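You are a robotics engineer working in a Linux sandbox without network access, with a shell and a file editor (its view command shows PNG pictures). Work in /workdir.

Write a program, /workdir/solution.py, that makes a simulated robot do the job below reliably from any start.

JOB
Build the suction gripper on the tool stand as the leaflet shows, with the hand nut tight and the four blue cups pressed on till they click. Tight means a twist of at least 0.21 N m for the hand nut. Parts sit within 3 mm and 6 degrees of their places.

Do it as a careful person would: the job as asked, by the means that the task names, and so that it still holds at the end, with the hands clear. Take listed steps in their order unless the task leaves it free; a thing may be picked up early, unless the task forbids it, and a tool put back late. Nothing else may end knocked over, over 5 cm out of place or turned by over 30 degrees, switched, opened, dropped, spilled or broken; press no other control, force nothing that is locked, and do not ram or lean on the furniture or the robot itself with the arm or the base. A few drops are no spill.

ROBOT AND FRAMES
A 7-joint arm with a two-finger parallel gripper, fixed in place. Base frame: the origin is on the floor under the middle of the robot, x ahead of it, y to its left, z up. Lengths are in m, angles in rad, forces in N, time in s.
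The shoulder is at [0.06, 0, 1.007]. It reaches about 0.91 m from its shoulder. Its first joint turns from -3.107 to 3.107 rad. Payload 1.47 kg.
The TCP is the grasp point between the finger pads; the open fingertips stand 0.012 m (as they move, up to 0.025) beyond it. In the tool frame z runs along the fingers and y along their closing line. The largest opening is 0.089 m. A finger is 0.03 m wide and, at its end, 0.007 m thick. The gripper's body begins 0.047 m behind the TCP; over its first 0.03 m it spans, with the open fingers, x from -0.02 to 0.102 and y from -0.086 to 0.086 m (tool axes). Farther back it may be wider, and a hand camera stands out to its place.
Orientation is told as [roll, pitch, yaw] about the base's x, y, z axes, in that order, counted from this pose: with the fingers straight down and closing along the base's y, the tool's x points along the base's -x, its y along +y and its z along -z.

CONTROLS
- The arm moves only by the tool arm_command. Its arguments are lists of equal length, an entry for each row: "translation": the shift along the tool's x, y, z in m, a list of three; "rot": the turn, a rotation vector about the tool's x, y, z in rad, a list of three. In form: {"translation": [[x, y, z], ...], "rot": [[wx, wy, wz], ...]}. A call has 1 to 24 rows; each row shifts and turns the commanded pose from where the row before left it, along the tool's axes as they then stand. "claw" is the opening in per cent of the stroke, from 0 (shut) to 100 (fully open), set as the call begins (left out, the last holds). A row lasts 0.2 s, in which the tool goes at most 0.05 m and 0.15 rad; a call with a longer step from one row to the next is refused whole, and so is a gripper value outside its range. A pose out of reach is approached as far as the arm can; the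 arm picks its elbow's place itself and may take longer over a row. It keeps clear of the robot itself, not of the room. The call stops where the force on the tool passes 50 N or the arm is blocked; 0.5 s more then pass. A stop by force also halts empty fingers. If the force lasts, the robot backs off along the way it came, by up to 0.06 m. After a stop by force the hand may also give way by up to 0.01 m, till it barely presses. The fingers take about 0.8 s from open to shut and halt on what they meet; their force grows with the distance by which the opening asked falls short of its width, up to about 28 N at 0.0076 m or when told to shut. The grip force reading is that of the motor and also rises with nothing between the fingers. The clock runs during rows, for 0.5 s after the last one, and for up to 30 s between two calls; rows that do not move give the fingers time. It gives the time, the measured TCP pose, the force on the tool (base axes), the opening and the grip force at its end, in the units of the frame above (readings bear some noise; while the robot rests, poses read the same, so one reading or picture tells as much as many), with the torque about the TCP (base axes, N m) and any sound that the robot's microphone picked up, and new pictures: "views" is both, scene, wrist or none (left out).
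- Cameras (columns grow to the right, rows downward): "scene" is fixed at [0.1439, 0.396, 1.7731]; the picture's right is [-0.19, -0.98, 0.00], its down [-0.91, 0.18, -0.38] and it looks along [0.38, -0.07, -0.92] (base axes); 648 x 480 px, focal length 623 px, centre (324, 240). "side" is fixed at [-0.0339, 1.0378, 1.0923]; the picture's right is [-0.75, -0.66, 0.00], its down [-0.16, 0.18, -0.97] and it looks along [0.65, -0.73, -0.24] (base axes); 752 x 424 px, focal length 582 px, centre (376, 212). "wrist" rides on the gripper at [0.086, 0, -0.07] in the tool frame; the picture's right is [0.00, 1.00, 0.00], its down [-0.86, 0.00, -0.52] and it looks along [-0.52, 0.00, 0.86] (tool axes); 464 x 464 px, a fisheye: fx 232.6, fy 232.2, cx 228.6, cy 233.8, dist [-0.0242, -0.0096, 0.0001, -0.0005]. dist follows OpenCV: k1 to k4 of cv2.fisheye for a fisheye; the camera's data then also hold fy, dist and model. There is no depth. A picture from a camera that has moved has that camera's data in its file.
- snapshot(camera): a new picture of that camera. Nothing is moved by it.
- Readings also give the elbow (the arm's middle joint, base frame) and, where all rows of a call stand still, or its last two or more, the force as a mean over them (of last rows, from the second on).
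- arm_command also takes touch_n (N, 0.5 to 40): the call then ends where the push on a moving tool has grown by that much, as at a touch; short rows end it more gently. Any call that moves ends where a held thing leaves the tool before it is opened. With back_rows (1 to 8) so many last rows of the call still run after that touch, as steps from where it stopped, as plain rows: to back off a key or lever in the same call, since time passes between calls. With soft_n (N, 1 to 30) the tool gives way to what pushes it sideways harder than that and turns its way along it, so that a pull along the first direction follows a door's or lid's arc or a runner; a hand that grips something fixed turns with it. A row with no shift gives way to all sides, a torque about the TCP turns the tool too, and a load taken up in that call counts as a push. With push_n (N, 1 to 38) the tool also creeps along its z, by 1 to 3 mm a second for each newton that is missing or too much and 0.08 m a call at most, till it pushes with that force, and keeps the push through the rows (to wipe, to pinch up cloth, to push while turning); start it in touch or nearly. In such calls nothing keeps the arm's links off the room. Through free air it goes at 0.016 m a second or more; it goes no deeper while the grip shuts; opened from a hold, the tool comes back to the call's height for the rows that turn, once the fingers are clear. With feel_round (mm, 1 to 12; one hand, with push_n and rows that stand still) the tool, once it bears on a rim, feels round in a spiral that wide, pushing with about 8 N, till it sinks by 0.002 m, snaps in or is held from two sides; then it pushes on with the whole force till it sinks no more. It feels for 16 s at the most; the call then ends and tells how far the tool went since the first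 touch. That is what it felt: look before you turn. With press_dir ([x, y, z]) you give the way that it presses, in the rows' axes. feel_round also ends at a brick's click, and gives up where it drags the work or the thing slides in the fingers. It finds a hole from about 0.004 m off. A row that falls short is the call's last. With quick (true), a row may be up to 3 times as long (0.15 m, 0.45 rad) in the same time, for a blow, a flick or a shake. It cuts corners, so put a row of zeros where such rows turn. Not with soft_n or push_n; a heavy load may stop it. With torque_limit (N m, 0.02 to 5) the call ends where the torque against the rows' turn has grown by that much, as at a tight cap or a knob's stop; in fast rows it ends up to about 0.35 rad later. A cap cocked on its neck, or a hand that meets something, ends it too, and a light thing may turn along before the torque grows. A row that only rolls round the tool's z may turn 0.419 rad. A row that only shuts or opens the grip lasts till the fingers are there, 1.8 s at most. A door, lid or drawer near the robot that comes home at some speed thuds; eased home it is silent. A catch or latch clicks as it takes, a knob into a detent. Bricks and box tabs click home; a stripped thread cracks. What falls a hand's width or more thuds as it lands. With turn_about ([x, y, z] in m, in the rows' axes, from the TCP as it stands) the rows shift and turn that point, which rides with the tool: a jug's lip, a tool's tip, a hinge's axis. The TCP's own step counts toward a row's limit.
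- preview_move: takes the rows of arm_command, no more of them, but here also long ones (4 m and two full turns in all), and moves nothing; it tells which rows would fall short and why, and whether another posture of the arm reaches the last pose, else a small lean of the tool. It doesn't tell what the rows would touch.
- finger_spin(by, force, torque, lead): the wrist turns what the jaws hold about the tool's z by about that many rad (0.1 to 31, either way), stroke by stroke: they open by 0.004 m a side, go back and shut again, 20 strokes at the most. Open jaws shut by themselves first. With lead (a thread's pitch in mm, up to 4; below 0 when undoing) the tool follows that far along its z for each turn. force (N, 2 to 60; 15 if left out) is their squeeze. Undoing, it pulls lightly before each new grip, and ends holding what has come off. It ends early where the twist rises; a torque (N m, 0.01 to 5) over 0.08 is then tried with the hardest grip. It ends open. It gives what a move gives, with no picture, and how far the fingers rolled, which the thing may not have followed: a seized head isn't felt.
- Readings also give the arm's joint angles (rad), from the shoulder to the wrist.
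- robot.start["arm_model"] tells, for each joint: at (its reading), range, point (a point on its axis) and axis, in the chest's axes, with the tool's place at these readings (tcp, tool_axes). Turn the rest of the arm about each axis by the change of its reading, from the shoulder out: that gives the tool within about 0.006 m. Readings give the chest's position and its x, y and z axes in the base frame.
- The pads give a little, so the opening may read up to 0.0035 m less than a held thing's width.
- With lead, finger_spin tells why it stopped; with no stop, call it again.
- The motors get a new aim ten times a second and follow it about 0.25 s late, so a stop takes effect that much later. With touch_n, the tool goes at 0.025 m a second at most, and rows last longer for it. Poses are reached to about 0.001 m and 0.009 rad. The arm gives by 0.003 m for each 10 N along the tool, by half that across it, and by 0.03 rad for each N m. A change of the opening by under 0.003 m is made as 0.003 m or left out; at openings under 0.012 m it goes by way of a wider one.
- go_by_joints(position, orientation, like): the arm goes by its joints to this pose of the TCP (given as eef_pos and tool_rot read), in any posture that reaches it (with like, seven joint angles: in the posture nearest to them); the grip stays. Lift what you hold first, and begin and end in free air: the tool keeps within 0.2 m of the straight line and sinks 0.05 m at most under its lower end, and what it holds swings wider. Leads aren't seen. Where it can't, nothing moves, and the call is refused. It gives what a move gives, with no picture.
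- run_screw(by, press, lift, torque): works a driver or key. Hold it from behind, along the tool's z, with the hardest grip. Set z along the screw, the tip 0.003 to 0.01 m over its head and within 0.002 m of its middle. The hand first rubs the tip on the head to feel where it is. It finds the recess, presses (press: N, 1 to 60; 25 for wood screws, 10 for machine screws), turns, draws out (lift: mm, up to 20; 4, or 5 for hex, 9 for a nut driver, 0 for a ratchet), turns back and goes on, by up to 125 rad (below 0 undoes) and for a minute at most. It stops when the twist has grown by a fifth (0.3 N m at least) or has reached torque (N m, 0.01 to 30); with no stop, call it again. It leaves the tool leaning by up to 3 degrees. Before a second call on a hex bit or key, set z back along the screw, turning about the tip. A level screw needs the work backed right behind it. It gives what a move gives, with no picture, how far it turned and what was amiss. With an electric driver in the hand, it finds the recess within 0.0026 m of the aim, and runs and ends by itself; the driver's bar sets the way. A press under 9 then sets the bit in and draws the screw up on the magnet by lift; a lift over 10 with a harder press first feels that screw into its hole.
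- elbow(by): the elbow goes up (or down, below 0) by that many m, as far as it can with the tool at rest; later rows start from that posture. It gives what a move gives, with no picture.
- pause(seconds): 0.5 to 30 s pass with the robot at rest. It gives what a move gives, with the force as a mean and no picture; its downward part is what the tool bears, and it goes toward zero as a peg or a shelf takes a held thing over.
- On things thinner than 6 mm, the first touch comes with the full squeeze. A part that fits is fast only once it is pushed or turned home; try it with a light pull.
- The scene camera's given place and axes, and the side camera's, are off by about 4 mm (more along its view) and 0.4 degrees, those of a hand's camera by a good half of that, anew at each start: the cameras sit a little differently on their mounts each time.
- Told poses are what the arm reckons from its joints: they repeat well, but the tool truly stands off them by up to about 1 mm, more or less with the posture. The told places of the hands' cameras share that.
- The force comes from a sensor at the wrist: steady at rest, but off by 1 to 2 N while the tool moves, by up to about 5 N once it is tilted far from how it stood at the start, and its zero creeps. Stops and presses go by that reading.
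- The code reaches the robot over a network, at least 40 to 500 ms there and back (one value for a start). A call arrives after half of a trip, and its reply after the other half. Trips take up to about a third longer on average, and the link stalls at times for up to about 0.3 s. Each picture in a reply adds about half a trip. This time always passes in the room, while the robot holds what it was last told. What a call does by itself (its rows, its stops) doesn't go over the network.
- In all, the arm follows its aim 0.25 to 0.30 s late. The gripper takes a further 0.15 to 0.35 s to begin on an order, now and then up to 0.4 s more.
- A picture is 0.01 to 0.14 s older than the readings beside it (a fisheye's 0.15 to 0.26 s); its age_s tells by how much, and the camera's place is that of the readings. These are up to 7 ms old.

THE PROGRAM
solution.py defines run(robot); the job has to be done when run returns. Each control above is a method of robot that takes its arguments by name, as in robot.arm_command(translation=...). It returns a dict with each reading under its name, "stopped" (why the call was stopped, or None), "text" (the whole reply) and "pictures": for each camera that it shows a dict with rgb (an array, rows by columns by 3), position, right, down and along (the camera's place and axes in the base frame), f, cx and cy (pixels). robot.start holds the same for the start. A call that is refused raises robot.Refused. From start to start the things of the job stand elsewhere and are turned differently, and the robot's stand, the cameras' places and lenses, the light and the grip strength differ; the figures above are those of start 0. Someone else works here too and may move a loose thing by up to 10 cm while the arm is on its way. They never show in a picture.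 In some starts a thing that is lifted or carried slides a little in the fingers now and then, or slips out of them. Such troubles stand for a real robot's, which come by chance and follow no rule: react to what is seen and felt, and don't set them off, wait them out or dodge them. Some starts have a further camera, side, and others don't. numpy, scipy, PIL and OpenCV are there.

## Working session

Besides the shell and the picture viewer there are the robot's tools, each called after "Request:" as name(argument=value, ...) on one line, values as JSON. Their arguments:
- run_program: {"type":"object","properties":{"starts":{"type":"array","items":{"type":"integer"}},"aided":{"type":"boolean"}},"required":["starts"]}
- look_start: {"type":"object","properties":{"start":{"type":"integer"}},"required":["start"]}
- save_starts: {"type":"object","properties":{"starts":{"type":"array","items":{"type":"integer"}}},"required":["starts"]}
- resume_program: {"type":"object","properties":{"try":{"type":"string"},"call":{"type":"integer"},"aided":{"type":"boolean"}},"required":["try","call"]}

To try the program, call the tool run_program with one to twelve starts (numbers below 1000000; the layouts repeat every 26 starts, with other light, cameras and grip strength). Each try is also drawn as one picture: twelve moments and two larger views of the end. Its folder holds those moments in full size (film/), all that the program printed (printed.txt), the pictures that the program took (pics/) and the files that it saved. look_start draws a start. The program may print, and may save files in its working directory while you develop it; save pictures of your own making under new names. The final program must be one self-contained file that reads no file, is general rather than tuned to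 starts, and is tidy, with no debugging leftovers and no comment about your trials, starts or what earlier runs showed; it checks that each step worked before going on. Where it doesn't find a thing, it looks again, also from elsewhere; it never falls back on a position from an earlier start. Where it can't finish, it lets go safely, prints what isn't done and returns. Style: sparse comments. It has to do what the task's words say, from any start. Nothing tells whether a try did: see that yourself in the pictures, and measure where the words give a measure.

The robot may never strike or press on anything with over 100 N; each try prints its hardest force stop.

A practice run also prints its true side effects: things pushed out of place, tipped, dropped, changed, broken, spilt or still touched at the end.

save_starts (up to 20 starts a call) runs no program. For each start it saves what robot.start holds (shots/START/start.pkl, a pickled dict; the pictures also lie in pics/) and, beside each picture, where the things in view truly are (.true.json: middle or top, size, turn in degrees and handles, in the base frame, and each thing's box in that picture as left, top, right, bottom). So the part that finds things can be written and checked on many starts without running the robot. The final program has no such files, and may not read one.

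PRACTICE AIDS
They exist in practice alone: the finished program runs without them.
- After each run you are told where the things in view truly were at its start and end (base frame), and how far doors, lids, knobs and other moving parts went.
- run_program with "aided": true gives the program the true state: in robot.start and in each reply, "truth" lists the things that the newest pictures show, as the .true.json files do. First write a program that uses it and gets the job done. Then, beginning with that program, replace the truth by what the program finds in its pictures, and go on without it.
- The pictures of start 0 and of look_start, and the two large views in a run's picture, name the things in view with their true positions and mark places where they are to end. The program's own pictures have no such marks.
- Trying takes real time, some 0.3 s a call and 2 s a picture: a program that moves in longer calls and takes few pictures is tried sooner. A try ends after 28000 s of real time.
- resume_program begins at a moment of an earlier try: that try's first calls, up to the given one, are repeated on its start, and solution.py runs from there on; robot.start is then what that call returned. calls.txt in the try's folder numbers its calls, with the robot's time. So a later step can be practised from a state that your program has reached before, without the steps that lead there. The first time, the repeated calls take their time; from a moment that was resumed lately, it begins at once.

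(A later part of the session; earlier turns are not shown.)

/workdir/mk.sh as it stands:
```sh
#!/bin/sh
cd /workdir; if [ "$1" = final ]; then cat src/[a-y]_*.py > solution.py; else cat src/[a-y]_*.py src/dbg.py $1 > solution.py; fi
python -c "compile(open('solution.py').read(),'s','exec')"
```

```bash
cd /workdir && cat src/f_bench.py; cat src/dbg.py
```

```text
# ---------------------------------------------------------------- knowing the bench

ORDER = {MANIFOLD: 1, STEM: 4, RETAINER: 1, NUT: 1, CUP: 4}
LOOK_OPENING = 0.03
OVERVIEW = [(0.61, 0.8), (0.61, 0.27), (0.61, -0.27), (0.61, -0.8), (0.42, -0.55), (0.42, 0.1), (0.42, 0.75)]


def on_table(distance, angle):
    return SHOULDER * [1, 1, 0] + flat(angle) * distance + UP * TABLE


def of_shape(things, shape):
    return [thing for thing in things if thing.shape is shape]


class Bench:
    """Keeps track of where everything is, and gets the hand about."""

    def __init__(self, robot):
        self.arm = Arm(robot)
        self.fixtures, self.built, self.loose = [], [], []
        self.stand = self.load = None
        self.overviews = []

    def things(self, but=None):
        return [thing for thing in self.fixtures + self.built + self.loose if thing is not but]

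    def solids(self, but=None):
        return [thing for thing in self.things(but) if thing.shape is not LEAFLET]

    def floor(self, p):
        for _, tray in of_shape(self.fixtures, TRAY):
            x, y, _ = tray.local(p)
            if abs(x) < 0.087 and abs(y) < 0.104:
                return TABLE + (0.019 if x > 0.051 else 0.005)
        return TABLE

    def in_the_open(self, p):
        behind = [pose.local(p) for _, pose in of_shape(self.fixtures, LEAFLET)]
        return (0.15 < reach(p) < 0.95 and abs(bearing(p)) < 1.25
                and not any(x > 0.005 and abs(y) < 0.225 for x, y, _ in behind))

    def travel(self, goal, opening=None):
        arm = self.arm
        path = Obstacles(self.things()).route(arm.hand, goal, max(arm.width, opening or 0), self.load)
        arm.go(*path, step=0.016 if self.load else 0.035, rest=1, opening=opening)
        if length(arm.hand.p - goal.p) > 0.015 or length(turn_vector(arm.hand.R.T @ goal.R)) > 0.1:
            raise Hitch("the arm doesn't get there")

    def rest(self):
        self.travel(self.vantage(on_table(0.58, np.clip(bearing(self.arm.hand.p), -0.6, 0.6)), 0.38))

    def unwind(self, beyond=0.5):
        """Brings the elbow back over the arm if it has wandered aside. Returns whether it had."""
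        if abs(self.arm.joints[2]) < beyond:
            return False
        try:
            self.rest()
        except Hitch:
            if self.arm.hand.p[2] < TABLE + 0.2:
                raise
        with contextlib.suppress(self.arm.robot.Refused):
            self.arm.by_joints(self.arm.hand)
        return True

    def vantage(self, point, height, side=0.0):
        """A free pose from which the camera, at that height and that far to the left, sees the point."""
        out = bearing(point)
        tilt = np.clip((reach(point) - 0.3) * 2.2, 0, LENS_PITCH)
        lens = point * [1, 1, 0] + UP * (TABLE + height) + flat(out + QUARTER) * side
        lens += flat(out) * (lens[2] - point[2]) * np.tan(LENS_PITCH - tilt - 0.24)
        obstacles = Obstacles(self.things())
        for _ in range(12):
            hand = eyeing(lens, 0, out, tilt)
            if slack(hand) > 0.01 and (obstacles.gaps(hand_shape(LOOK_OPENING), hand) > 0.015).all():
                break
            lens += UP * 0.01 + flat(out) * 0.02 * np.sign(0.5 - reach(lens))
        return hand

    def look_from(self, hand):
        self.travel(hand, LOOK_OPENING)
        return self.arm.look()

    def stereo(self, point, height):
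        hands = [self.vantage(point, height, side) for side in (-0.085, 0.085)]
        return [self.look_from(hand) for hand in sorted(hands, key=lambda hand: length(hand.p - self.arm.hand.p))]

    def overview(self, turned=0.0):
        return [self.look_from(self.vantage(on_table(distance, angle + turned), 0.38)) for distance, angle in OVERVIEW]

    def get_bearings(self):
        """Finds the fixtures and the parts, and trims the camera on the stand."""
        arm, views = self.arm, []
        arm.by_joints(self.vantage(on_table(*OVERVIEW[0]), 0.38))
        for turned in (0.0, 0.25, -0.25):
            views += self.overview(turned)
            leaflet = find_leaflet(views)
            self.fixtures = [Thing(LEAFLET, leaflet)] if leaflet else []
            stands = spot(views, STAND, self.fixtures, self.floor, self.in_the_open)
            if stands and leaflet:
                break
        if not stands:
            raise Hitch("the tool stand is not to be seen")
        self.stand = Thing(STAND, stands[0][1])
        self.fixtures.append(self.stand)
        top, out = self.stand.pose.p + UP * 0.04, bearing(self.stand.pose.p)
        close = [self.look_from(eyeing(top, 0.22, out + swing, tilt))
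                 for swing, tilt in ((1.3, 0), (0, LENS_PITCH), (-1.3, 0))]
        arm.trim, self.stand.pose = calibrate(close, self.stand.pose)
        for view in views + close:
            view.retrim(arm.trim)
        self.overviews = views
        for _, pose in spot(views, TRAY, self.fixtures, self.floor, self.in_the_open, least=0.55):
            self.fixtures += [Thing(TRAY, pose), Thing(TRAY_FITTINGS, pose)]
        self.recognise(views + close)

    def missing(self):
        present = self.built + self.loose + ([self.load] if self.load else [])
        counts = {shape: count - len(of_shape(present, shape)) for shape, count in ORDER.items()}
        return {shape: count for shape, count in counts.items() if count > 0}

    def recognise(self, views, heights=(0.0,), wanted=None):
        """Adds those of the missing parts that the pictures show."""
        for shape in (RETAINER, MANIFOLD, STEM, CUP, NUT):
            if shape in self.missing():
                levels = (*heights, POST_TOP) if shape is RETAINER else heights
                for _, pose in spot(views, shape, self.things(), self.floor, wanted or self.in_the_open,
                                    self.missing()[shape], levels):
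                    self.loose.append(Thing(shape, pose))
                    on_post = shape is RETAINER and abs(pose.p[2] - TABLE - POST_TOP) < MM
                    if on_post and not of_shape(self.fixtures, POST):
                        self.fixtures.append(Thing(POST, pose.shifted(-UP * POST_TOP)))

    def search(self):
        """Looks all over the table, and on the stand, till every part is found."""
        for turned in (0.0, 0.25, -0.25):
            if not self.missing():
                return
            views = self.overview(turned)
            self.review(views)
            if self.missing():
                views = self.stereo(self.stand.middle, 0.28)
                for level in (0.0, 0.025, 0.05, 0.075, 0.1):
                    self.recognise(views, level + np.arange(0, 0.025, 0.005) * (level > 0),
                                   lambda p: length((p - self.stand.middle)[:2]) < 0.1)

    def review(self, views):
        """Forgets the loose parts that have left their places and seeks them anew. Returns whether any had."""
        gone = [part for part in self.loose if has_left(views, part, self.things(but=part))]
        self.loose = [part for part in self.loose if part not in gone]
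        if len(views) > 1:
            self.recognise(views)
        return bool(gone)

    def measure(self, part, views, levels, hints=()):
        """Fits the part's pose. Returns whether it stands squarely on one of the levels; None if it doesn't show."""
        shape, others, guesses = part.shape, self.solids(but=part), [part.pose, *hints]

        def best_fit(starts, spread, reach):
            fits = [fit(views, shape, start, spread, reach=reach, others=others) for start in starts]
            return max(fits, key=lambda result: result[1], default=(None, 0))

        def squared(guess):
            foot = guess(shape.middle) - shape.middle
            level = min(levels, key=lambda height: abs(height - guess.p[2]))
            return Pose([*foot[:2], level], turn_between(guess.axis, UP) @ guess.R)

        pose, share = best_fit(guesses, [4, 4, 3, 6, 6, 6], 6)
        if part.pose.lean > 0.2 or share < 0.6:
            guesses += [pose for _, pose in spot(views, shape, self.things(but=part), self.floor,
                                                 lambda p: length((p - part.middle)[:2]) < 0.03)]
            pose, share = best_fit(guesses, [4, 4, 3, 6, 6, 6], 6)
        if share < 0.25:
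            return None
        amiss = max(pose.lean / (0.11 if shape in (CUP, NUT) else 0.07), abs(pose.p[2] - squared(pose).p[2]) / 0.003)
        starts = [squared(guess) for guess in [pose] + guesses * int(amiss > 1) if guess.lean < 0.5]
        square, met = best_fit(starts, [2, 2, 0.01, 0.01, 0.01, 3], 2 if amiss < 1 else 4)
        stands = amiss < 1 or met > share - 0.1 * (amiss < 2.2)
        part.pose = square if stands else pose
        return bool(stands)

    def examine(self, part):
        """Takes a close look at the part and its neighbours. Returns whether it was where it was thought to be."""
        views = self.stereo(part.middle, 0.22 if part.middle[2] < TABLE + 0.04 else 0.28)
        self.review(views)
        for near in list(self.loose):
            if length(near.middle - part.middle) < 0.07 + near.shape.radius + part.shape.radius:
                levels = [self.floor(near.middle), TABLE + POST_TOP, self.places(near.shape)[0].p[2]]
                if self.measure(near, views, levels) is None and near is part:
                    self.loose.remove(part)
                    self.recognise(views)
        return part in self.loose

    def free_spots(self, part):
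        """A few bare places on the table, the roomiest and nearest first."""
        polar = lattice(np.arange(0.4, 0.57, 0.04), np.arange(-0.9, 0.91, 0.06))
        spots = np.array([on_table(*place) for place in polar])
        taken = np.vstack([thing.cloud for thing in self.things(but=part)])[:, :2]
        room = np.array([length(taken - place[:2]).min() for place in spots]) - part.shape.radius
        merit = (np.minimum(room, 0.08) - 0.1 * length(spots - part.middle) - 0.15 * np.abs(polar[:, 0] - 0.48)
                 - 0.1 * (length(spots - self.stand.pose.p) < 0.17))
        for radius, worth in ((0.04, 0.1), (0.12, 0.04)):
            around = spots[:, None] + radius * np.array([flat(a) for a in np.arange(0, 6.2, 0.4)])
            bare = np.max([view.sample(view.pixels(around), view.colours["bare"]) for view in self.overviews], 0)
            merit -= worth * (bare.mean(1) < 0.8)
        return [spots[i] for i in np.argsort(-merit)[:6] if room[i] > 0.025]

    def places(self, shape):
        """The poses in which parts of this shape belong."""
        stand = self.stand.pose
        manifold = next((pose for _, pose in of_shape(self.built, MANIFOLD)), stand.shifted(UP * SEAT))
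        stems = [manifold * Pose(flat(k * QUARTER) * HOLE_CIRCLE + UP * (MANIFOLD.height - SPIGOT)) for k in range(4)]
        if shape is CUP and len(of_shape(self.built, STEM)) == 4:
            stems = [pose for _, pose in of_shape(self.built, STEM)]
        return {MANIFOLD: [stand.shifted(UP * SEAT)], STEM: stems,
                RETAINER: [manifold.shifted(UP * (MANIFOLD.height + COLLAR))],
                NUT: [stand.shifted(UP * (SEAT + MANIFOLD.height + COLLAR + RETAINER.height))],
                CUP: [stem.shifted(UP * (STEM.height - SOCKET)) for stem in stems]}[shape]

    def vacancies(self, shape):
        return [place for place in self.places(shape)
                if all(length(place.p - pose.p) > 0.02 for _, pose in of_shape(self.built, shape))]

    def follow(self, views, things, spread, twists=(0.0,)):
        """Moves the things, as one, to where the pictures show them. They may have turned by any of the twists."""
        others, fits = [other for other in self.solids() if other not in things], []
        for twist in twists:
            start = Pose().turned(yawed(twist), self.stand.pose.p)
            fits.append(fit(views, Group(things), start, spread, reach=3, others=others))
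            if fits[0][1] > 0.6:
                break
        move, share = max(fits, key=lambda result: result[1])
        for thing in things if share > 0.3 else []:
            thing.pose = move * thing.pose

    def inspect(self, newest=None):
        """Measures what is built. A part that is not in its place counts as loose again."""
        views = self.stereo(self.stand.middle, 0.28)
        older = [part for part in self.built if part is not newest]
        self.follow(views, [self.stand] + older, [1, 1, 0.01, 0.01, 0.01, 0.01])
        if older:
            self.follow(views, older, [0.2, 0.2, 0.01, 0.01, 0.01, 2], (0.0, -0.08, 0.08))
        if newest:
            place = min(self.places(newest.shape), key=lambda pose: length(pose.p - newest.pose.p))
            square = self.measure(newest, views, [place.p[2]], [place])
            if not square or length(newest.pose.p - place.p) > 0.003:
                self.built.remove(newest)
                self.loose += [newest] * (square is not None)
        self.review(views)
        if older and not self.missing():  # a missing part could be hiding them
            for part in of_shape(older, older[-1].shape):
                if has_left(views, part, self.things(but=part)):
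                    self.built.remove(part)


import pickle,builtins,time,sys,traceback
_log=open('log.txt','w')
def log(*a): builtins.print(*a,file=_log,flush=True)
np.set_printoptions(precision=1,suppress=True,linewidth=200)
G={}
def ps(q): return f'{(q.p-UP*TABLE*(q.p[2]>.5))*1e3} y{np.degrees(q.yaw):.1f} a{np.degrees(q.axis[:2])}' if q else 'None'
class Tap:
    def __init__(s,r): s.r=r; s.last=r.start; s.calls=0; s.truth=None
    def __getattr__(s,k):
        v=getattr(s.r,k)
        if k in('start','Refused'): return v
        def f(**kw):
            o=v(**kw)
            if k!='preview_move': s.calls+=1
            if 'eef_pos' in o:
                s.last=o
                extra={a:b for a,b in o.items() if a in('heard','fingers rolled','the tool went since the first touch')}
                opts=' '.join(f'{a}={b:.3g}' for a,b in kw.items() if a not in('translation','rot','press_dir','position','orientation','like'))
                log(f'  {"+" if extra or o["stopped"] or "touch_n" in kw or "push_n" in kw else "."}{s.calls} {k[:3]} n{len(kw.get("rot",[]))} {opts or ""} p{(np.array(o["eef_pos"])-UP*TABLE)*1e3} F{o["contact_force"]} T{o["torque"][2]} w{o["width"]*1e3:.1f} g{o["grip_force"]:.0f} j{o["joint angles"][2]:.1f}',extra or '',('STOP '+o['stopped'][:140]) if o['stopped'] else '')
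            for cam,pic in o.get('pictures',{}).items():
                s.truth=o.get('truth')
                pickle.dump(dict(pic=pic,cam=cam,truth=o.get('truth'),last={a:b for a,b in s.last.items() if a not in('pictures','truth')}),open(f'v{s.calls:03d}.pkl','wb'))
            return o
        return f
def tru(shape,pose):
    ts=[t for t in (G['tap'].truth or []) if shape.name in t['name']]
    if not ts: return ''
    t=min(ts,key=lambda t:length(t['centre']-pose(shape.middle)))
    return f"| err {(pose(shape.middle)-t['centre'])*1e3} tilt {t['tilt']}"+(f" yaw {t['yaw']}" if isinstance(shape,Cross) else '')
_fit=fit
def fit(views,shape,prior,*a,**k):
    pose,share=_fit(views,shape,prior,*a,**k)
    if sys._getframe(1).f_code.co_name not in('fit_held','xx'): log(f'  fit@{G["tap"].calls} {sys._getframe(1).f_code.co_name} {shape.name} {ps(pose)} d{(pose(shape.middle)-prior(shape.middle))*1e3} s{share:.2f}',tru(shape,pose))
    return pose,share
_held=fit_held
def fit_held(view,shape,held,others):
    r=_held(view,shape,held,others)
    log(f'  held@{G["tap"].calls} {shape.name}',r and f'{ps(view.hand*r)} d{(r.p-held.p)*1e3} {tru(shape,view.hand*r)}'); return r
_spot=spot
def spot(views,shape,*a,**k):
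    r=_spot(views,shape,*a,**k); log('  spot',shape.name,[f'{s:.2f} {ps(p)}' for s,p in r]); return r
_left=has_left
def has_left(views,thing,others):
    r=_left(views,thing,others)
    if r: log('  LEFT',thing.shape.name,ps(thing.pose),tru(*thing))
    return r
_plan=plan_move
def plan_move(part,*a,**k):
    t=time.time(); p=_plan(part,*a,**k)
    log('  plan',part.shape.name,f'{time.time()-t:.1f}s',p and f'cost {p.cost:.2f} swivel {swivel(p.grasp):.2f} tilt {np.arcsin(p.grasp.R[2,0]):.2f} -> {(p.place-UP*TABLE)*1e3} swivel {wrap(p.heading-bearing(p.place)):.2f} lean {p.lean:.2f}')
    return p
_fetch=plan_fetch
def plan_fetch(part,*a,**k):
    t=time.time(); p=_fetch(part,*a,**k)
    log('  FETCH',part.shape.name,f'{time.time()-t:.1f}s',p and f'cost {p.cost:.2f} swivel {swivel(p.grasp):.2f} tilt {np.arcsin(p.grasp.R[2,0]):.2f} w {p.width} -> {(p.place-UP*TABLE)*1e3} lean {p.lean:.2f}')
    return p
def _wrap(cls,name):
    f=getattr(cls,name)
    def g(self,*a,**k):
        log(f'[{G["tap"].calls}] {name}',*[x.name if hasattr(x,'name') else f'{x.shape.name} {ps(x.pose)}' if isinstance(x,Thing) else '' for x in a],f't={G["tap"].last["time"]}')
        try: return f(self,*a,**k)
        except Hitch as e:
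            if not hasattr(e,'seen'): log('HITCH',e); e.seen=1
            raise
        finally:
            if name in('step',): pickle.dump(dict(trim=self.arm.trim,tone=self.arm.tone,tight=self.tight,**{n:[(t.shape.name,t.pose.p,t.pose.R) for t in getattr(self,n)] for n in('fixtures','built','loose')}),open(f's{G["tap"].calls:03d}.pkl','wb'))
    setattr(cls,name,g)
for n in 'get_bearings examine inspect grasp finish set_down move_aside mount screw_down tighten recover step overview'.split(): _wrap(Job,n)
_run=run
def run(robot):
    G['tap']=Tap(robot); t=time.time()
    try: _run(G['tap'])
    except Exception: log(traceback.format_exc()); raise
    log('END',G['tap'].calls,'calls',round(time.time()-t),'s')
MOST_HITCHES=9
def restore(path):
    st=pickle.load(open(path,'rb')); init=Job.__init__
    SH={s.name:s for s in(STEM,CUP,NUT,MANIFOLD,RETAINER,STAND,TRAY,TRAY_FITTINGS,POST,LEAFLET)}
    def f(self,robot):
        init(self,robot); self.arm.trim,self.arm.tone,self.tight=st['trim'],st['tone'],st['tight']
        for n in('fixtures','built','loose'): setattr(self,n,[Thing(SH[a],Pose(p,R)) for a,p,R in st[n]])
        self.stand=of_shape(self.fixtures,STAND)[0]
        for g in st['views']:
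            r=g['last']; self.overviews.append(View(g['pic'],Pose(r['eef_pos'],Rotation.from_euler('xyz',r['tool_rot']).as_matrix()@FINGERS_DOWN),r['width'],self.arm.trim,self.arm.tone))
    Job.__init__=f
```

```bash
cd /workdir && ls runs/041_start378 | head -20; wc runs/041_start378/log.txt; awk 'NR>=1' runs/041_start378/log.txt | grep -n "" | sed -n '1,400p' | grep -vE "fit|arm_command" | cut -c1-220 | sed -n '60,150p'
```

```text
calls.txt
film
film.png
log.txt
pics
printed.txt
s021.pkl
s046.pkl
s075.pkl
s1006.pkl
s102.pkl
s1030.pkl
s1057.pkl
s1079.pkl
s1100.pkl
s1120.pkl
s1146.pkl
s117.pkl
s1174.pkl
s1199.pkl
  2361  33981 199748 runs/041_start378/log.txt
69:  .54 arm n2  p[507.7 323.   30.5] F[0.2, -0.4, 0.0] T0.0 w38.4 g0 j0.6  
71:  .56 arm n1 claw=0 p[507.6 323.   30.6] F[-1.0, -1.8, 3.8] T0.0 w25.8 g28 j0.6  
72:  held@57 manifold [514.2 364.7  -0. ] y-8.3 a[-0.3  0. ] d[0.  0.3 0.1] | err [ 0.1  0.7 -0.1] tilt 0 yaw -98.0
73:  .58 arm n4  p[508.1 322.5  45.8] F[0.0, -0.6, -3.2] T-0.01 w25.8 g28 j0.6  
74:  .59 arm n2  p[507.4 322.9  65.7] F[0.0, -0.2, -2.8] T-0.01 w25.8 g28 j0.6  
75:[59] mount  t=142.3
76:  .60 arm n24  p[599.1 249.5 127.4] F[0.7, -0.1, -2.4] T0.01 w25.8 g28 j0.3  
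77:  .61 arm n2  p[599.  249.4 127.6] F[0.7, 0.0, -2.5] T0.01 w25.8 g28 j0.3  
78:  .62 arm n3  p[598.  249.2 117.1] F[1.0, -0.3, -2.6] T0.01 w25.8 g28 j0.3  
79:  held@63 manifold [639.8 249.9  86.9] y-89.3 a[-0.3  0. ] d[-0.2 -0.6 -0.6] | err [-0.2 -0.1 -0.2] tilt 0 yaw -179.0
81:  .64 arm n2  p[597.8 250.4 117.4] F[0.7, -0.2, -2.6] T0.02 w25.8 g28 j0.3  
82:  +65 arm n11 touch_n=3 p[598.1 251.1  85.7] F[0.9, -0.2, -2.8] T0.02 w25.8 g28 j0.3  
83:  .66 arm n2  p[597.9 250.2  87. ] F[0.8, -0.2, -2.6] T0.01 w25.8 g28 j0.3  
84:  held@67 manifold [640.1 250.8  56.4] y-89.4 a[-0.2  0.1] d[ 0.  -0.5 -0.1] | err [ 0.  -0.2  0.3] tilt 0 yaw -180.0
86:  +68 arm n21 touch_n=3 p[597.8 249.9  65.6] F[0.1, -0.4, -2.1] T0.0 w25.8 g28 j0.2  STOP stopped in row 16: the force on the tool changed by as much as was asked; the commanded pose now lies on the row's line, as far
87:  .69 pau n0 seconds=0.6 p[598.1 249.9  65.6] F[0.2, -0.3, -2.7] T0.01 w25.8 g28 j0.2  
88:  .70 arm n1 claw=42.8 p[598.2 250.   65.8] F[0.2, 0.3, -0.2] T0.01 w37.7 g0 j0.2  
89:  .71 arm n3  p[597.5 249.4 105.5] F[0.8, 0.0, -0.2] T0.01 w37.7 g0 j0.3  
90:[71] inspect manifold [640.2 250.2  35.1] y-89.6 a[0.1 0. ] t=168.1
91:  .72 arm n11 claw=33.8 p[518.7 290.3 175.1] F[0.8, -0.2, -0.1] T0.05 w29.6 g0 j0.3  
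92:  .74 arm n8 claw=33.8 p[586.1 134.1 176.1] F[0.8, -0.5, -0.4] T0.07 w29.6 g0 j0.3  
97:[75] step t=174.2
98:  plan stem 0.6s cost 0.84 swivel 0.00 tilt -0.00 -> [690.3 251.5  40.6] swivel 0.00 lean 0.00
99:[75] examine stem [726.8 190.    0. ] y0.1 a[0. 0.] t=174.2
100:  .76 arm n6 claw=33.8 p[669.7  85.3 114.6] F[0.6, -0.2, -0.2] T0.04 w29.6 g0 j0.2  
101:  .78 arm n12 claw=33.8 p[623.2 248.7 115.4] F[1.2, -0.3, -0.3] T0.06 w29.6 g0 j-0.2  
106:  plan stem 1.1s cost 0.83 swivel 0.00 tilt 0.00 -> [690.3 251.5  40.6] swivel 0.00 lean 0.00
107:[79] grasp  t=182.4
108:  .80 arm n15 claw=27.1 p[726.7 190.8  96.8] F[0.0, -0.4, 0.1] T0.01 w23.5 g0 j-0.0  
110:  .82 arm n2  p[725.8 188.6  96.5] F[0.1, -0.2, 0.0] T-0.01 w23.5 g0 j-0.0  
111:  +83 arm n6 touch_n=6 p[725.8 188.8  49.6] F[0.1, -0.8, 0.1] T-0.01 w23.5 g0 j-0.0  
112:  .84 arm n2  p[726.2 189.   47.8] F[-0.2, -0.6, 0.1] T-0.01 w23.5 g0 j-0.0  
114:  .86 arm n1 claw=0 p[726.2 189.   48. ] F[-0.1, -0.3, 0.1] T0.0 w11.9 g28 j-0.0  
115:  held@87 stem [725.8 189.2   0.2] y-164.0 a[-0.  -0.1] d[ 0.  -0.2 -0. ] | err [-1.3  0.1 -0.5] tilt 0
116:  .88 arm n4  p[726.5 188.7  62.9] F[0.3, -0.8, -0.5] T0.0 w11.9 g28 j-0.0  
117:  .89 arm n2  p[726.2 188.8  83.2] F[0.3, -0.7, -0.6] T0.02 w11.9 g28 j-0.0  
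118:[89] mount  t=200.1
119:  .90 arm n15  p[690.3 252.1 122.1] F[0.1, -0.5, -0.2] T0.01 w11.9 g28 j0.0  
120:  .91 arm n2  p[691.7 250.9 114. ] F[0.3, -0.4, -0.6] T0.01 w11.9 g27 j0.0  
121:  .92 arm n2  p[690.5 252.1 112.3] F[0.3, -0.3, -0.5] T0.01 w11.9 g28 j0.0  
122:  held@93 stem [690.  252.   64.2] y-158.4 a[ 0.  -0.1] d[0.1 0.2 0.3] | err [-1.  -0.  -0.5] tilt 0
124:  .94 arm n2  p[690.7 250.8 113. ] F[0.6, -0.5, -0.5] T0.0 w11.9 g28 j0.0  
125:  +95 arm n23 touch_n=3 p[690.7 251.   88.1] F[-0.2, 0.0, 0.6] T0.01 w11.9 g28 j0.0  STOP stopped in row 21: the force on the tool changed by as much as was asked; the commanded pose now lies on the row's line, as fa
126:  .96 pau n0 seconds=0.6 p[690.7 251.   88.1] F[0.1, -0.2, 0.5] T0.01 w11.9 g28 j0.0  
127:  .97 arm n1 claw=27.1 p[690.7 251.   88.1] F[0.2, -0.1, 0.1] T0.02 w24.5 g0 j0.0  
128:  .98 arm n3  p[690.4 250.8 127.8] F[-0.1, -0.4, -0.5] T-0.01 w24.5 g0 j0.0  
129:[98] inspect stem [690.1 250.9  40.3] y-158.4 a[ 0.2 -0. ] t=218.0
130:  .99 arm n10 claw=33.8 p[585.7 134.5 175.4] F[1.0, -0.2, 0.0] T0.06 w30.3 g0 j0.1  
131:  .101 arm n8 claw=33.8 p[519.2 290.4 175.2] F[1.0, 0.1, -0.3] T0.04 w30.3 g0 j0.1  
137:[102] step t=223.8
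138:[102] examine stem [786.  213.7   0. ] y-0.0 a[-0. -0.] t=223.8
139:  .103 arm n7 claw=33.8 p[643.3 259.7 135.3] F[1.0, -0.2, -0.3] T0.05 w30.3 g0 j0.1  
140:  .105 arm n8 claw=33.8 p[730.6 108.5 114.8] F[0.8, -0.2, -0.4] T0.06 w30.3 g0 j0.3  
143:  plan stem 0.4s cost 1.34 swivel 0.00 tilt 0.30 -> [590.5 250.5  40.6] swivel 0.20 lean 0.00
144:[106] grasp  t=230.7
145:  .107 arm n8 claw=27.1 p[781.9 212.5 100.1] F[0.4, -0.4, -0.4] T0.03 w24.5 g0 j0.2  
147:  +109 arm n6 touch_n=6 p[781.6 213.1  52.3] F[0.5, -0.1, -0.4] T0.01 w24.5 g0 j0.2  
148:  .110 arm n2  p[781.5 211.7  50.4] F[0.3, -0.4, -0.2] T0.03 w24.5 g0 j0.2  
150:  .112 arm n1 claw=0 p[781.5 211.7  50.6] F[0.4, -0.5, -0.1] T0.03 w11.9 g28 j0.2  
151:  held@113 stem [785.3 213.1   4. ] y-163.9 a[ 0.1 -0. ] d[ 1.  -0.2 -3.6] | err [-0.6  0.1  3.3] tilt 0
152:  .114 arm n4  p[781.7 211.9  65.8] F[0.9, -0.2, -0.9] T0.03 w11.9 g27 j0.2  
153:  .115 arm n2  p[782.2 211.8  85.7] F[0.1, -0.3, -1.0] T0.01 w11.9 g28 j0.2  
154:[115] mount  t=245.2
155:  +116 arm n24  p[702.5 226.7 195.6] F[1.0, -0.4, 0.1] T0.05 w0.0 g23 j0.3 {'heard': 'thud'} STOP stopped in row 15: the held thing left the tool; the commanded pose is now the measured one
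156:  .117 pau n0 seconds=0.6 p[702.3 226.7 195.4] F[0.8, -0.8, 0.0] T0.05 w0.0 g22 j0.3  
157:HITCH the part left the fingers
158:[117] recover t=250.3
159:  .118 arm n1 claw=33.8 p[702.3 226.7 195.4] F[0.8, -0.9, 0.0] T0.06 w29.9 g0 j0.3  
160:[118] inspect t=252.1
161:  .119 arm n7 claw=33.8 p[585.7 134.4 175.1] F[0.6, -0.1, -0.5] T0.05 w29.9 g0 j0.5  
162:  .121 arm n8 claw=33.8 p[520.  291.  176.3] F[1.1, -0.1, 0.0] T0.05 w29.9 g0 j0.5  
165:  spot stem ['0.66 [754.5 231.1  11. ] y-168.0 a[55.7 11.8]']
166:[122] step t=257.6
167:[122] examine stem [754.5 231.1  11. ] y-168.0 a[55.7 11.8] t=257.6
168:  .123 arm n7 claw=33.8 p[653.3 284.  124.8] F[0.5, -0.1, 0.1] T0.04 w29.9 g0 j0.3  
169:  .125 arm n12 claw=33.8 p[724.  128.6 116.3] F[0.9, -0.6, -0.1] T0.08 w29.9 g0 j0.4  
171:  spot stem ['0.72 [754.7 231.2  11. ] y-168.0 a[55.7 11.8]']
174:[126] move_aside stem [755.4 229.8  12.2] y-165.0 a[55.  14.3] t=265.1
175:  plan stem 0.0s None
176:  plan stem 0.0s None
177:  plan stem 0.0s cost 1.48 swivel -0.06 tilt 0.30 -> [450.9 342.9   0. ] swivel 1.80 lean -1.68
178:[126] grasp  t=265.1
179:  .127 arm n9 claw=27.1 p[783.4 237.2 100.3] F[0.3, -0.6, -0.4] T0.05 w24.1 g0 j0.4  
181:  +129 arm n9 touch_n=6 p[783.2 237.1  31.4] F[0.3, -0.5, 0.2] T0.05 w24.1 g0 j0.3  
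182:  .130 arm n2  p[783.5 237.1  29.7] F[0.3, 0.0, -0.1] T0.02 w24.1 g0 j0.3  
184:  .132 arm n1 claw=0 p[783.5 237.1  29.9] F[0.4, 0.1, -0.1] T0.01 w11.6 g28 j0.3  
185:  held@133 stem [753.4 229.7  11.5] y15.2 a[54.9 14.3] d[-2.2 -0.2  0.3] | err [ 0.5  0.  -0.8] tilt 96
186:  .134 arm n4  p[783.3 237.1  44.1] F[0.5, -0.4, -0.5] T0.04 w11.6 g28 j0.3  
187:  .135 arm n2  p[782.9 236.9  64.5] F[0.2, -0.1, -0.9] T0.02 w11.6 g28 j0.4  
188:[135] set_down  t=280.5
189:  .136 arm n24  p[664.2 274.6 174.6] F[0.8, 0.0, -0.5] T0.02 w11.6 g28 j0.8  
```

```bash
cd /workdir && sed -n '188,420p' runs/041_start378/log.txt | grep -E "move_aside|plan|FETCH|held@|HITCH|set_down|claw=2[0-9]|claw=0|sight|examine" | cut -c1-200
```

```text
[135] set_down  t=280.5
  held@139 stem [476.7 324.7  36.9] y146.6 a[-45.9  33.7] d[-1.  0.  3.] | err [ 0.2 -0.1 -1.4] tilt 92
  .147 arm n1 claw=27.1 p[451.  341.4  33.2] F[0.1, -0.6, -0.1] T-0.05 w23.5 g0 j1.0  
[150] examine stem [474.3 324.7  12.1] y143.4 a[-45.7  34. ] t=320.6
[154] move_aside stem [475.  325.   11.8] y5.0 a[-46.1  33.2] t=326.1
  plan stem 0.0s None
  plan stem 0.0s cost 0.20 swivel -1.35 tilt 0.00 -> [470.8 318.8   0. ] swivel 0.00 lean 1.68
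  .155 arm n17 claw=27.1 p[448.7 344.3  97.1] F[0.4, -0.7, 0.0] T0.0 w23.5 g0 j2.1  
  .158 arm n18 claw=27.1 p[448.9 344.   97.2] F[0.8, -0.5, 0.3] T0.01 w23.5 g0 j2.2  
  fit@159 sight stem [474.8 324.4  11.8] y5.1 a[-46.1  33.2] d[-0.3 -0.6  0. ] s0.86 | err [-0.8  0.4 -0.1] tilt 96
  fit@164 sight stem [474.5 324.6  11.8] y4.6 a[-45.9  33.5] d[-0.2  0.3  0. ] s0.62 | err [-1.   0.7 -0.1] tilt 96
  .165 arm n1 claw=0 p[448.8 343.5  26.8] F[0.6, -0.2, 0.0] T0.01 w11.6 g28 j2.3  
  held@166 stem [477.  323.3  12.8] y-34.7 a[-46.2  33.2] d[ 2.8 -0.1 -1. ] | err [0.3 0.3 1.6] tilt 95
[168] set_down  t=356.0
  held@170 stem [496.5 339.1  42.1] y37.9 a[-45.1 -35. ] d[-0.2  0.1  0.3] | err [-0.5  0.2  0.4] tilt 94
  .177 arm n1 claw=27.1 p[468.1 317.4  26.7] F[0.6, -0.3, -0.1] T0.0 w24.5 g0 j2.5  
[180] examine stem [493.  336.7  11.2] y37.8 a[-45.  -34.9] t=381.1
[184] move_aside stem [494.5 339.7  11.4] y31.6 a[-44.7 -35.3] t=386.6
  plan stem 0.0s None
  plan stem 0.0s cost 0.04 swivel 0.01 tilt 0.00 -> [470.8 318.8   0. ] swivel 0.00 lean 1.67
  .185 arm n8 claw=27.1 p[469.4 319.8  96.6] F[0.2, -0.6, 0.3] T0.01 w24.5 g0 j0.9  
  fit@186 sight stem [494.8 339.5  11.4] y31.5 a[-44.8 -35.3] d[ 0.3 -0.2 -0. ] s0.88 | err [-0.1  0.4  0.4] tilt 96
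  fit@190 sight stem [494.6 339.2  11.4] y31.2 a[-44.9 -35.1] d[-0.3 -0.1 -0. ] s0.65 | err [-0.3  0.3  0.4] tilt 96
  .191 arm n1 claw=0 p[469.1 319.3  26.2] F[0.0, -0.3, 0.1] T0.0 w18.0 g27 j0.8  
HITCH the fingers did not close on the stem
[201] examine stem [494.6 339.2  11.4] y31.2 a[-44.9 -35.1] t=418.1
[205] move_aside stem [494.2 340.1  11.2] y44.4 a[-44.6 -35.4] t=423.9
  plan stem 0.0s None
  plan stem 0.0s cost 1.22 swivel 0.01 tilt 0.45 -> [470.8 318.8   0. ] swivel 0.00 lean 1.68
  .206 arm n8 claw=27.1 p[462.5 315.5 100.4] F[0.7, -0.5, -0.2] T0.06 w24.1 g0 j2.5  
  .209 arm n10 claw=27.1 p[464.2 315.8 100.6] F[0.8, -0.4, -0.4] T0.04 w24.1 g0 j0.5  
  fit@210 sight stem [494.5 339.6  11.2] y44.1 a[-44.8 -35.2] d[ 0.1 -0.3 -0. ] s0.89 | err [-0.5 -0.3  0. ] tilt 96
  fit@217 sight stem [494.1 339.4  11.2] y44.0 a[-44.9 -35.1] d[-0.4 -0.2  0. ] s0.68 | err [-0.8 -0.6  0. ] tilt 96
  .218 arm n1 claw=0 p[464.2 316.1  32.8] F[0.9, -0.4, 3.3] T0.03 w11.6 g28 j-0.1  
  held@219 stem [495.5 340.6   9.5] y37.6 a[-45.3 -35. ] d[-1.  -0.2  4.1] | err [-0.7 -0.3 -0.1] tilt 90
[221] set_down  t=453.9
  held@223 stem [494.9 337.7  36.9] y37.5 a[-45.3 -35.1] d[-0.5  0.2  0.2] | err [-1.3 -0.3 -0.5] tilt 90
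  .229 arm n1 claw=27.1 p[462.3 312.9  32.9] F[0.5, -0.8, -0.2] T0.06 w23.5 g0 j-0.0  
[230] examine stem [493.8 337.   13.4] y37.8 a[-45.  -34.9] t=468.9
[234] move_aside stem [492.7 337.3  11.2] y36.5 a[-44.8 -35.2] t=474.6
  plan stem 0.0s None
  plan stem 0.0s cost 1.24 swivel 0.00 tilt 0.45 -> [470.8 318.8   0. ] swivel 0.00 lean 1.67
  .235 arm n8 claw=27.1 p[460.9 312.  101.2] F[0.7, -0.3, -0.1] T0.04 w23.5 g0 j2.3  
  .238 arm n10 claw=27.1 p[462.5 313.3 100.4] F[0.7, -0.2, 0.1] T0.04 w23.5 g0 j0.6  
  fit@239 sight stem [492.7 337.   11.2] y36.2 a[-45.  -34.9] d[-0.1 -0.2 -0. ] s0.89 | err [-0.3  0.1  0.1] tilt 96
  fit@243 sight stem [492.4 336.8  11.2] y36.5 a[-44.9 -35.2] d[-0.2 -0.3 -0. ] s0.78 | err [-0.5 -0.2  0.1] tilt 96
  .244 arm n1 claw=0 p[462.1 312.9  32.2] F[0.0, -0.3, 2.9] T0.02 w11.6 g28 j-0.1  
  held@245 stem [494.  338.1  10.4] y39.4 a[-45.  -35.4] d[-0.3 -0.2  3.3] | err [-1.   0.   0.2] tilt 91
[247] set_down  t=498.6
  held@249 stem [495.2 336.9  36.9] y40.2 a[-45.2 -35.2] d[-0.9  0.2  1.1] | err [-0.9 -0.1 -0.8] tilt 90
  .255 arm n1 claw=27.1 p[462.5 312.9  30.4] F[0.4, -0.6, -0.2] T0.04 w23.5 g0 j-0.2  
[256] examine stem [493.7 336.5  12.4] y34.8 a[-45.3 -34.6] t=512.9
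[260] move_aside stem [497.3 334.8  12.5] y16.3 a[-45.4 -33.8] t=518.8
  plan stem 0.0s None
  plan stem 0.0s cost 1.10 swivel -0.02 tilt 0.45 -> [470.8 318.8   0. ] swivel 0.00 lean 1.68
  .261 arm n8 claw=27.1 p[465.8 310.3 100.5] F[0.7, -0.5, -0.1] T0.05 w23.5 g0 j2.1  
  .264 arm n10 claw=27.1 p[464.6 311.9 101.3] F[0.8, -0.4, -0.2] T0.05 w23.5 g0 j0.6  
  fit@265 sight stem [497.4 334.5  12.5] y17.2 a[-44.9 -34.5] d[ 0.4 -0.7  0. ] s0.86 | err [-0.5 -0.2 -0. ] tilt 96
  fit@270 sight stem [497.1 334.2  12.5] y17.0 a[-45.  -34.3] d[-0.4 -0.2 -0. ] s0.72 | err [-0.9 -0.3 -0. ] tilt 96
  .271 arm n1 claw=0 p[466.9 311.6  32.8] F[0.7, -0.5, 3.1] T0.04 w11.6 g28 j-0.0  
  held@272 stem [498.5 336.   12.4] y-143.1 a[-45.5 -34.8] d[ 0.4 -0.1  2.8] | err [-0.7  0.2  3.8] tilt 90
[274] set_down  t=544.1
  held@276 stem [494.3 337.8  35.9] y-149.3 a[-45.3 -35.1] d[-1.8 -0.2  2.6] | err [-0.9 -0.2 -0.4] tilt 87
  .281 arm n1 claw=27.1 p[466.2 315.1  34.9] F[0.7, -0.5, -0.5] T0.04 w23.5 g0 j0.4  
[284] examine stem [494.3 337.3  10.5] y38.7 a[-45.  -34.9] t=561.7
[288] move_aside stem [494.4 337.8  11.2] y20.2 a[-45.2 -34.8] t=567.4
  plan stem 0.0s None
  plan stem 0.0s cost 1.24 swivel -0.00 tilt 0.45 -> [470.8 318.8   0. ] swivel 0.00 lean 1.67
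  .289 arm n8 claw=27.1 p[463.7 313.4 100.8] F[0.2, -0.2, -0.1] T0.02 w23.5 g0 j2.5  
  .292 arm n10 claw=27.1 p[463.  313.4 100.9] F[0.4, -0.4, -0.2] T0.04 w23.5 g0 j0.6  
  fit@293 sight stem [494.4 337.4  11.2] y20.1 a[-45.3 -34.7] d[-0.1 -0.3 -0. ] s0.88 | err [-0.7 -0.4  0.3] tilt 96
  fit@297 sight stem [494.1 337.   11.2] y20.0 a[-45.3 -34.6] d[-0.3 -0.4 -0. ] s0.74 | err [-1.  -0.7  0.3] tilt 96
  .298 arm n1 claw=0 p[463.5 313.4  32.5] F[0.6, -0.6, 2.7] T0.03 w11.6 g28 j-0.0  
  held@299 stem [494.8 337.8   8.6] y49.2 a[-45.4 -34.9] d[-1.5 -0.2  4. ] | err [-0.4 -0.  -0.7] tilt 89
[301] set_down  t=593.6
  held@303 stem [494.  336.5  36.9] y51.5 a[-45.5 -34.9] d[ 0.  -0.1 -0.2] | err [-1.2 -0.3 -0.3] tilt 89
  .307 arm n1 claw=27.1 p[464.1 312.7  32.7] F[0.5, -0.4, -0.3] T0.04 w23.5 g0 j-0.0  
[308] examine stem [495.1 336.7  12.9] y38.7 a[-45.1 -34.8] t=605.3
```

```bash
cd /workdir && grep -E "move_aside" runs/041_start378/log.txt | cut -c1-120 | head -40; cat src/b_shapes.py | sed -n 1,228p | grep -n -A14 "STEM" | head -60
```

```text
[25] move_aside cup [700.1 252.5   0. ] y-0.0 a[ 0. -0.] t=78.1
[126] move_aside stem [755.4 229.8  12.2] y-165.0 a[55.  14.3] t=265.1
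[154] move_aside stem [475.  325.   11.8] y5.0 a[-46.1  33.2] t=326.1
[184] move_aside stem [494.5 339.7  11.4] y31.6 a[-44.7 -35.3] t=386.6
[205] move_aside stem [494.2 340.1  11.2] y44.4 a[-44.6 -35.4] t=423.9
[234] move_aside stem [492.7 337.3  11.2] y36.5 a[-44.8 -35.2] t=474.6
[260] move_aside stem [497.3 334.8  12.5] y16.3 a[-45.4 -33.8] t=518.8
[288] move_aside stem [494.4 337.8  11.2] y20.2 a[-45.2 -34.8] t=567.4
[312] move_aside stem [494.7 337.   11.4] y46.8 a[-45.1 -34.9] t=611.0
[339] move_aside stem [491.9 337.6  11.5] y46.0 a[-45.2 -34.2] t=655.9
[365] move_aside stem [493.5 337.4  11.4] y23.6 a[-44.9 -35. ] t=696.1
[387] move_aside stem [494.2 338.7  11.5] y38.3 a[-44.9 -35. ] t=732.1
[414] move_aside stem [495.1 338.5  11.7] y38.0 a[-45.  -34.9] t=779.9
[439] move_aside stem [494.7 337.3  11.6] y31.7 a[-45.1 -34.8] t=822.9
[462] move_aside stem [494.7 337.   12. ] y34.8 a[-45.4 -34.1] t=860.4
[486] move_aside stem [494.1 337.8  11.3] y34.3 a[-44.7 -35.4] t=902.7
[512] move_aside stem [494.9 338.3  11.3] y35.0 a[-45.3 -34.6] t=949.4
[535] move_aside stem [492.9 338.3  11.8] y42.4 a[-45.  -34.9] t=986.0
[561] move_aside stem [493.6 336.5  11.3] y35.5 a[-45.2 -34.7] t=1026.5
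[584] move_aside stem [494.1 337.6  11. ] y21.0 a[-45.1 -34.8] t=1063.0
[611] move_aside stem [475.9 320.9  11.6] y35.3 a[-42.5 -37.7] t=1108.6
[641] move_aside stem [469.4 327.3  11. ] y39.7 a[-38.8 -41.8] t=1159.6
[670] move_aside stem [450.1 309.4  11.8] y47.9 a[-38.7 -41.8] t=1206.3
[691] move_aside stem [450.1 308.9  11.5] y51.6 a[-39.1 -41.4] t=1243.0
[718] move_aside stem [494.6 337.1  11.4] y11.9 a[-45.2 -34.7] t=1285.9
[745] move_aside stem [494.1 338.3  11.8] y42.4 a[-44.9 -34.9] t=1333.1
[770] move_aside stem [494.6 337.8  11.3] y42.3 a[-45.1 -34.8] t=1376.2
[793] move_aside stem [493.4 336.9  11.2] y33.2 a[-44.9 -35.1] t=1413.0
[816] move_aside stem [495.1 337.8  11.2] y33.4 a[-45.2 -34.7] t=1449.4
[840] move_aside stem [493.5 338.2  11.2] y35.8 a[-44.9 -35.2] t=1490.9
[862] move_aside stem [493.9 337.7  11.9] y54.6 a[-44.7 -35.3] t=1526.5
[886] move_aside stem [493.7 338.7  11.5] y34.7 a[-44.5 -35.6] t=1564.9
[909] move_aside stem [489.6 342.4  12.3] y46.7 a[-40.  -39.6] t=1608.7
[938] move_aside stem [494.8 337.3  11.4] y55.7 a[-45.2 -34.6] t=1660.0
[963] move_aside stem [493.8 336.7  11.3] y31.1 a[-45.  -34.9] t=1705.2
[987] move_aside stem [493.3 337.4  11.1] y37.8 a[-45. -35.] t=1746.5
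[1010] move_aside stem [494.  337.6  11.1] y38.2 a[-45.  -35.1] t=1783.4
[1036] move_aside stem [494.2 336.9  11.2] y21.0 a[-45. -35.] t=1829.2
[1061] move_aside stem [494.9 337.8  11.4] y37.3 a[-45.1 -34.7] t=1874.9
[1083] move_aside stem [493.8 336.7  11.2] y38.1 a[-45. -35.] t=1910.3
202:STEM = Round("stem", "brass",
203-             [(4.75, 0), (4.75, 14), (9.35, 14.01), (9.35, 17.8), (5.78, 17.81), (5.78, 50.3), (3.95, 50.31),
204-              (3.95, 57.2), (3, 58.6)],
205-             [(4.45, 0.3), (9.35, 14), (9.5, 17.8), (5.65, 50.3), (3.5, 57.8), (1.6, 58.6)])
206-CUP = Round("cup", "blue", [(8.65, 0), (8.65, 10.5), (13.8, 14.4), (10.5, 19.5), (14.8, 27)],
207-            [(8.55, 0), (13.8, 14.4), (14.8, 27), (1.9, 19.5)], bore=[(1.9, 0), (1.9, 19.5), (14.8, 27.1)])
208-NUT = Round("nut", "dark", [(9.2, 0), (9.2, 5.5), (15.1, 5.51), (15.1, 19)],
209-            [(9.2, 0), (4.9, 0), (15.1, 5.5), (14.5, 19), (4.9, 19)], bore=[(4.9, 0), (4.9, 19)])
210-MANIFOLD = Cross("manifold", "grey", 19.8, 5.7, fourfold(line((9.75, -9, 19.8), (9.75, 9, 19.8), 2)))
211-RETAINER = Cross("retainer", "red", 4.6, 6.9, ring(5.9, 4.6, step=2))
212-STAND = Round("stand", "dark",
213-              [(50, 0), (50, 6.2), (31.7, 6.21), (31.7, 15.5), (20, 15.51), (20, 26.5), (22.5, 28.5), (22.5, 31.5),
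214-               (19.6, 34.5), (9.5, 34.51), (9.5, 52.5), (4.95, 52.51), (4.95, 76.5), (4.2, 77.3)],
215-              [(49.8, 1), (50.15, 6.2), (31.75, 15.5), (4.2, 77)], walls=[((4.95, 55), (4.95, 74))],
216-              extra=[fourfold(ring(5.6, 9.5, (29.1, 29.1), 2.5))])
```

```bash
cd /workdir && cat src/d_arm.py | sed -n 1,60p; cat mkr.sh; cat tmp/off.py | head -40; ls runs/041_start378/s*.pkl | sort -V | head -14
```

```text
# ---------------------------------------------------------------- the arm

SHOULDER = np.array([0.06, 0.0, 1.007])
FINGERS_DOWN = np.diag([-1.0, 1.0, -1.0])
STROKE = 0.0887
LENS, LENS_PITCH = np.array([0.0855, 0.0, -0.0705]), 0.542


class Hitch(Exception):
    """A step went wrong in a way that a new attempt may mend."""


def bearing(p):
    return np.arctan2(p[1] - SHOULDER[1], p[0] - SHOULDER[0])


def reach(p):
    return length((p - SHOULDER)[:2])


def attitude(heading, tilt):
    """Tool axes with the camera on the side of heading and the fingers leaning that way by tilt."""
    x = flat(heading) * np.cos(tilt) + UP * np.sin(tilt)
    z = flat(heading) * np.sin(tilt) - UP * np.cos(tilt)
    return np.column_stack([x, np.cross(z, x), z])


def heading_of(hand):
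    return np.arctan2(hand.R[1, 1], hand.R[0, 1]) + QUARTER


def swivel(hand):
    """How far the hand is turned from heading away from the robot."""
    return wrap(heading_of(hand) - bearing(hand.p))


def slack(hand):
    """How far the arm is from being stretched, or folded up, at this pose."""
    to_wrist = hand.p - 0.247 * hand.axis - SHOULDER
    along = to_wrist @ hand.axis
    return min(0.6487 - np.hypot(along, length(to_wrist - along * hand.axis) - 0.076), length(to_wrist[:2]) - 0.17)


def between(a, b, share):
    """The pose that share of the way from a to b, turning the way that keeps the wrist within its range."""
    p = a.p + (b.p - a.p) * share
    first, last = [yawed(-heading_of(hand)) @ hand.R for hand in (a, b)]
    heading = bearing(p) + swivel(a) + (swivel(b) - swivel(a)) * share
    return Pose(p, yawed(heading) @ turn(turn_vector(last @ first.T) * share) @ first)


def eyeing(target, distance, heading, tilt):
    """The hand's pose that puts the target on the camera's axis."""
    R = attitude(heading, tilt)
    return Pose(target - R @ (LENS + distance * np.array([-np.sin(LENS_PITCH), 0, np.cos(LENS_PITCH)])), R)


class Arm:
    def __init__(self, robot):
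#!/bin/sh
# mkr.sh RUN CALL : solution that resumes with the state saved at that call
cd /workdir; python3 - "$1" "$2" <<'PY'
import pickle,sys,glob
d=glob.glob(f'/workdir/runs/{sys.argv[1]}*')[0]; st=pickle.load(open(f'{d}/s{int(sys.argv[2]):03d}.pkl','rb'))
st['views']=[pickle.load(open(f'{d}/v{n:03d}.pkl','rb')) for n in (3,5,7,9,11,13,15)]
pickle.dump(st,open('/workdir/tmp/state.pkl','wb'))
open('/workdir/tmp/r.py','w').write("\nrestore('/workdir/tmp/state.pkl')\n")
PY
./mk.sh tmp/r.py
import glob,json,cv2,numpy as np,os,sys
exec(''.join(open(f).read() for f in sorted(glob.glob('/workdir/src/[a-y]_*.py'))))
np.set_printoptions(precision=1,suppress=True,linewidth=200)
def ps(q): return f'{(q.p-UP*TABLE*(q.p[2]>.5))*1e3} dir{np.degrees(np.arctan2(q.axis[1],q.axis[0])):.0f} lean{np.degrees(q.lean):.0f}' if q else 'None'
CAM=Pose(LENS,np.column_stack([[0,1,0],[-np.cos(LENS_PITCH),0,-np.sin(LENS_PITCH)],[-np.sin(LENS_PITCH),0,np.cos(LENS_PITCH)]]))
def nums(run): return sorted(int(os.path.basename(f).split('_')[0]) for f in glob.glob(f'/workdir/runs/{run}/pics/*_wrist.png'))
def load(run,n,trim=np.zeros(8),tone=None,width=0.0296):
    f=f'/workdir/runs/{run}/pics/{n:03d}_wrist'; j=json.load(open(f+'.json')); j['rgb']=cv2.imread(f+'.png')[...,::-1].copy()
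    u,_,v=np.linalg.svd(np.column_stack([j['right'],j['down'],j['along']]))
    return View(j,Pose(j['position'],u@v)*CAM.inv(),width,trim,tone)
runs/041_start378/s021.pkl
runs/041_start378/s046.pkl
runs/041_start378/s075.pkl
runs/041_start378/s102.pkl
runs/041_start378/s117.pkl
runs/041_start378/s148.pkl
runs/041_start378/s178.pkl
runs/041_start378/s191.pkl
runs/041_start378/s230.pkl
runs/041_start378/s256.pkl
runs/041_start378/s282.pkl
runs/041_start378/s308.pkl
runs/041_start378/s335.pkl
runs/041_start378/s361.pkl
```

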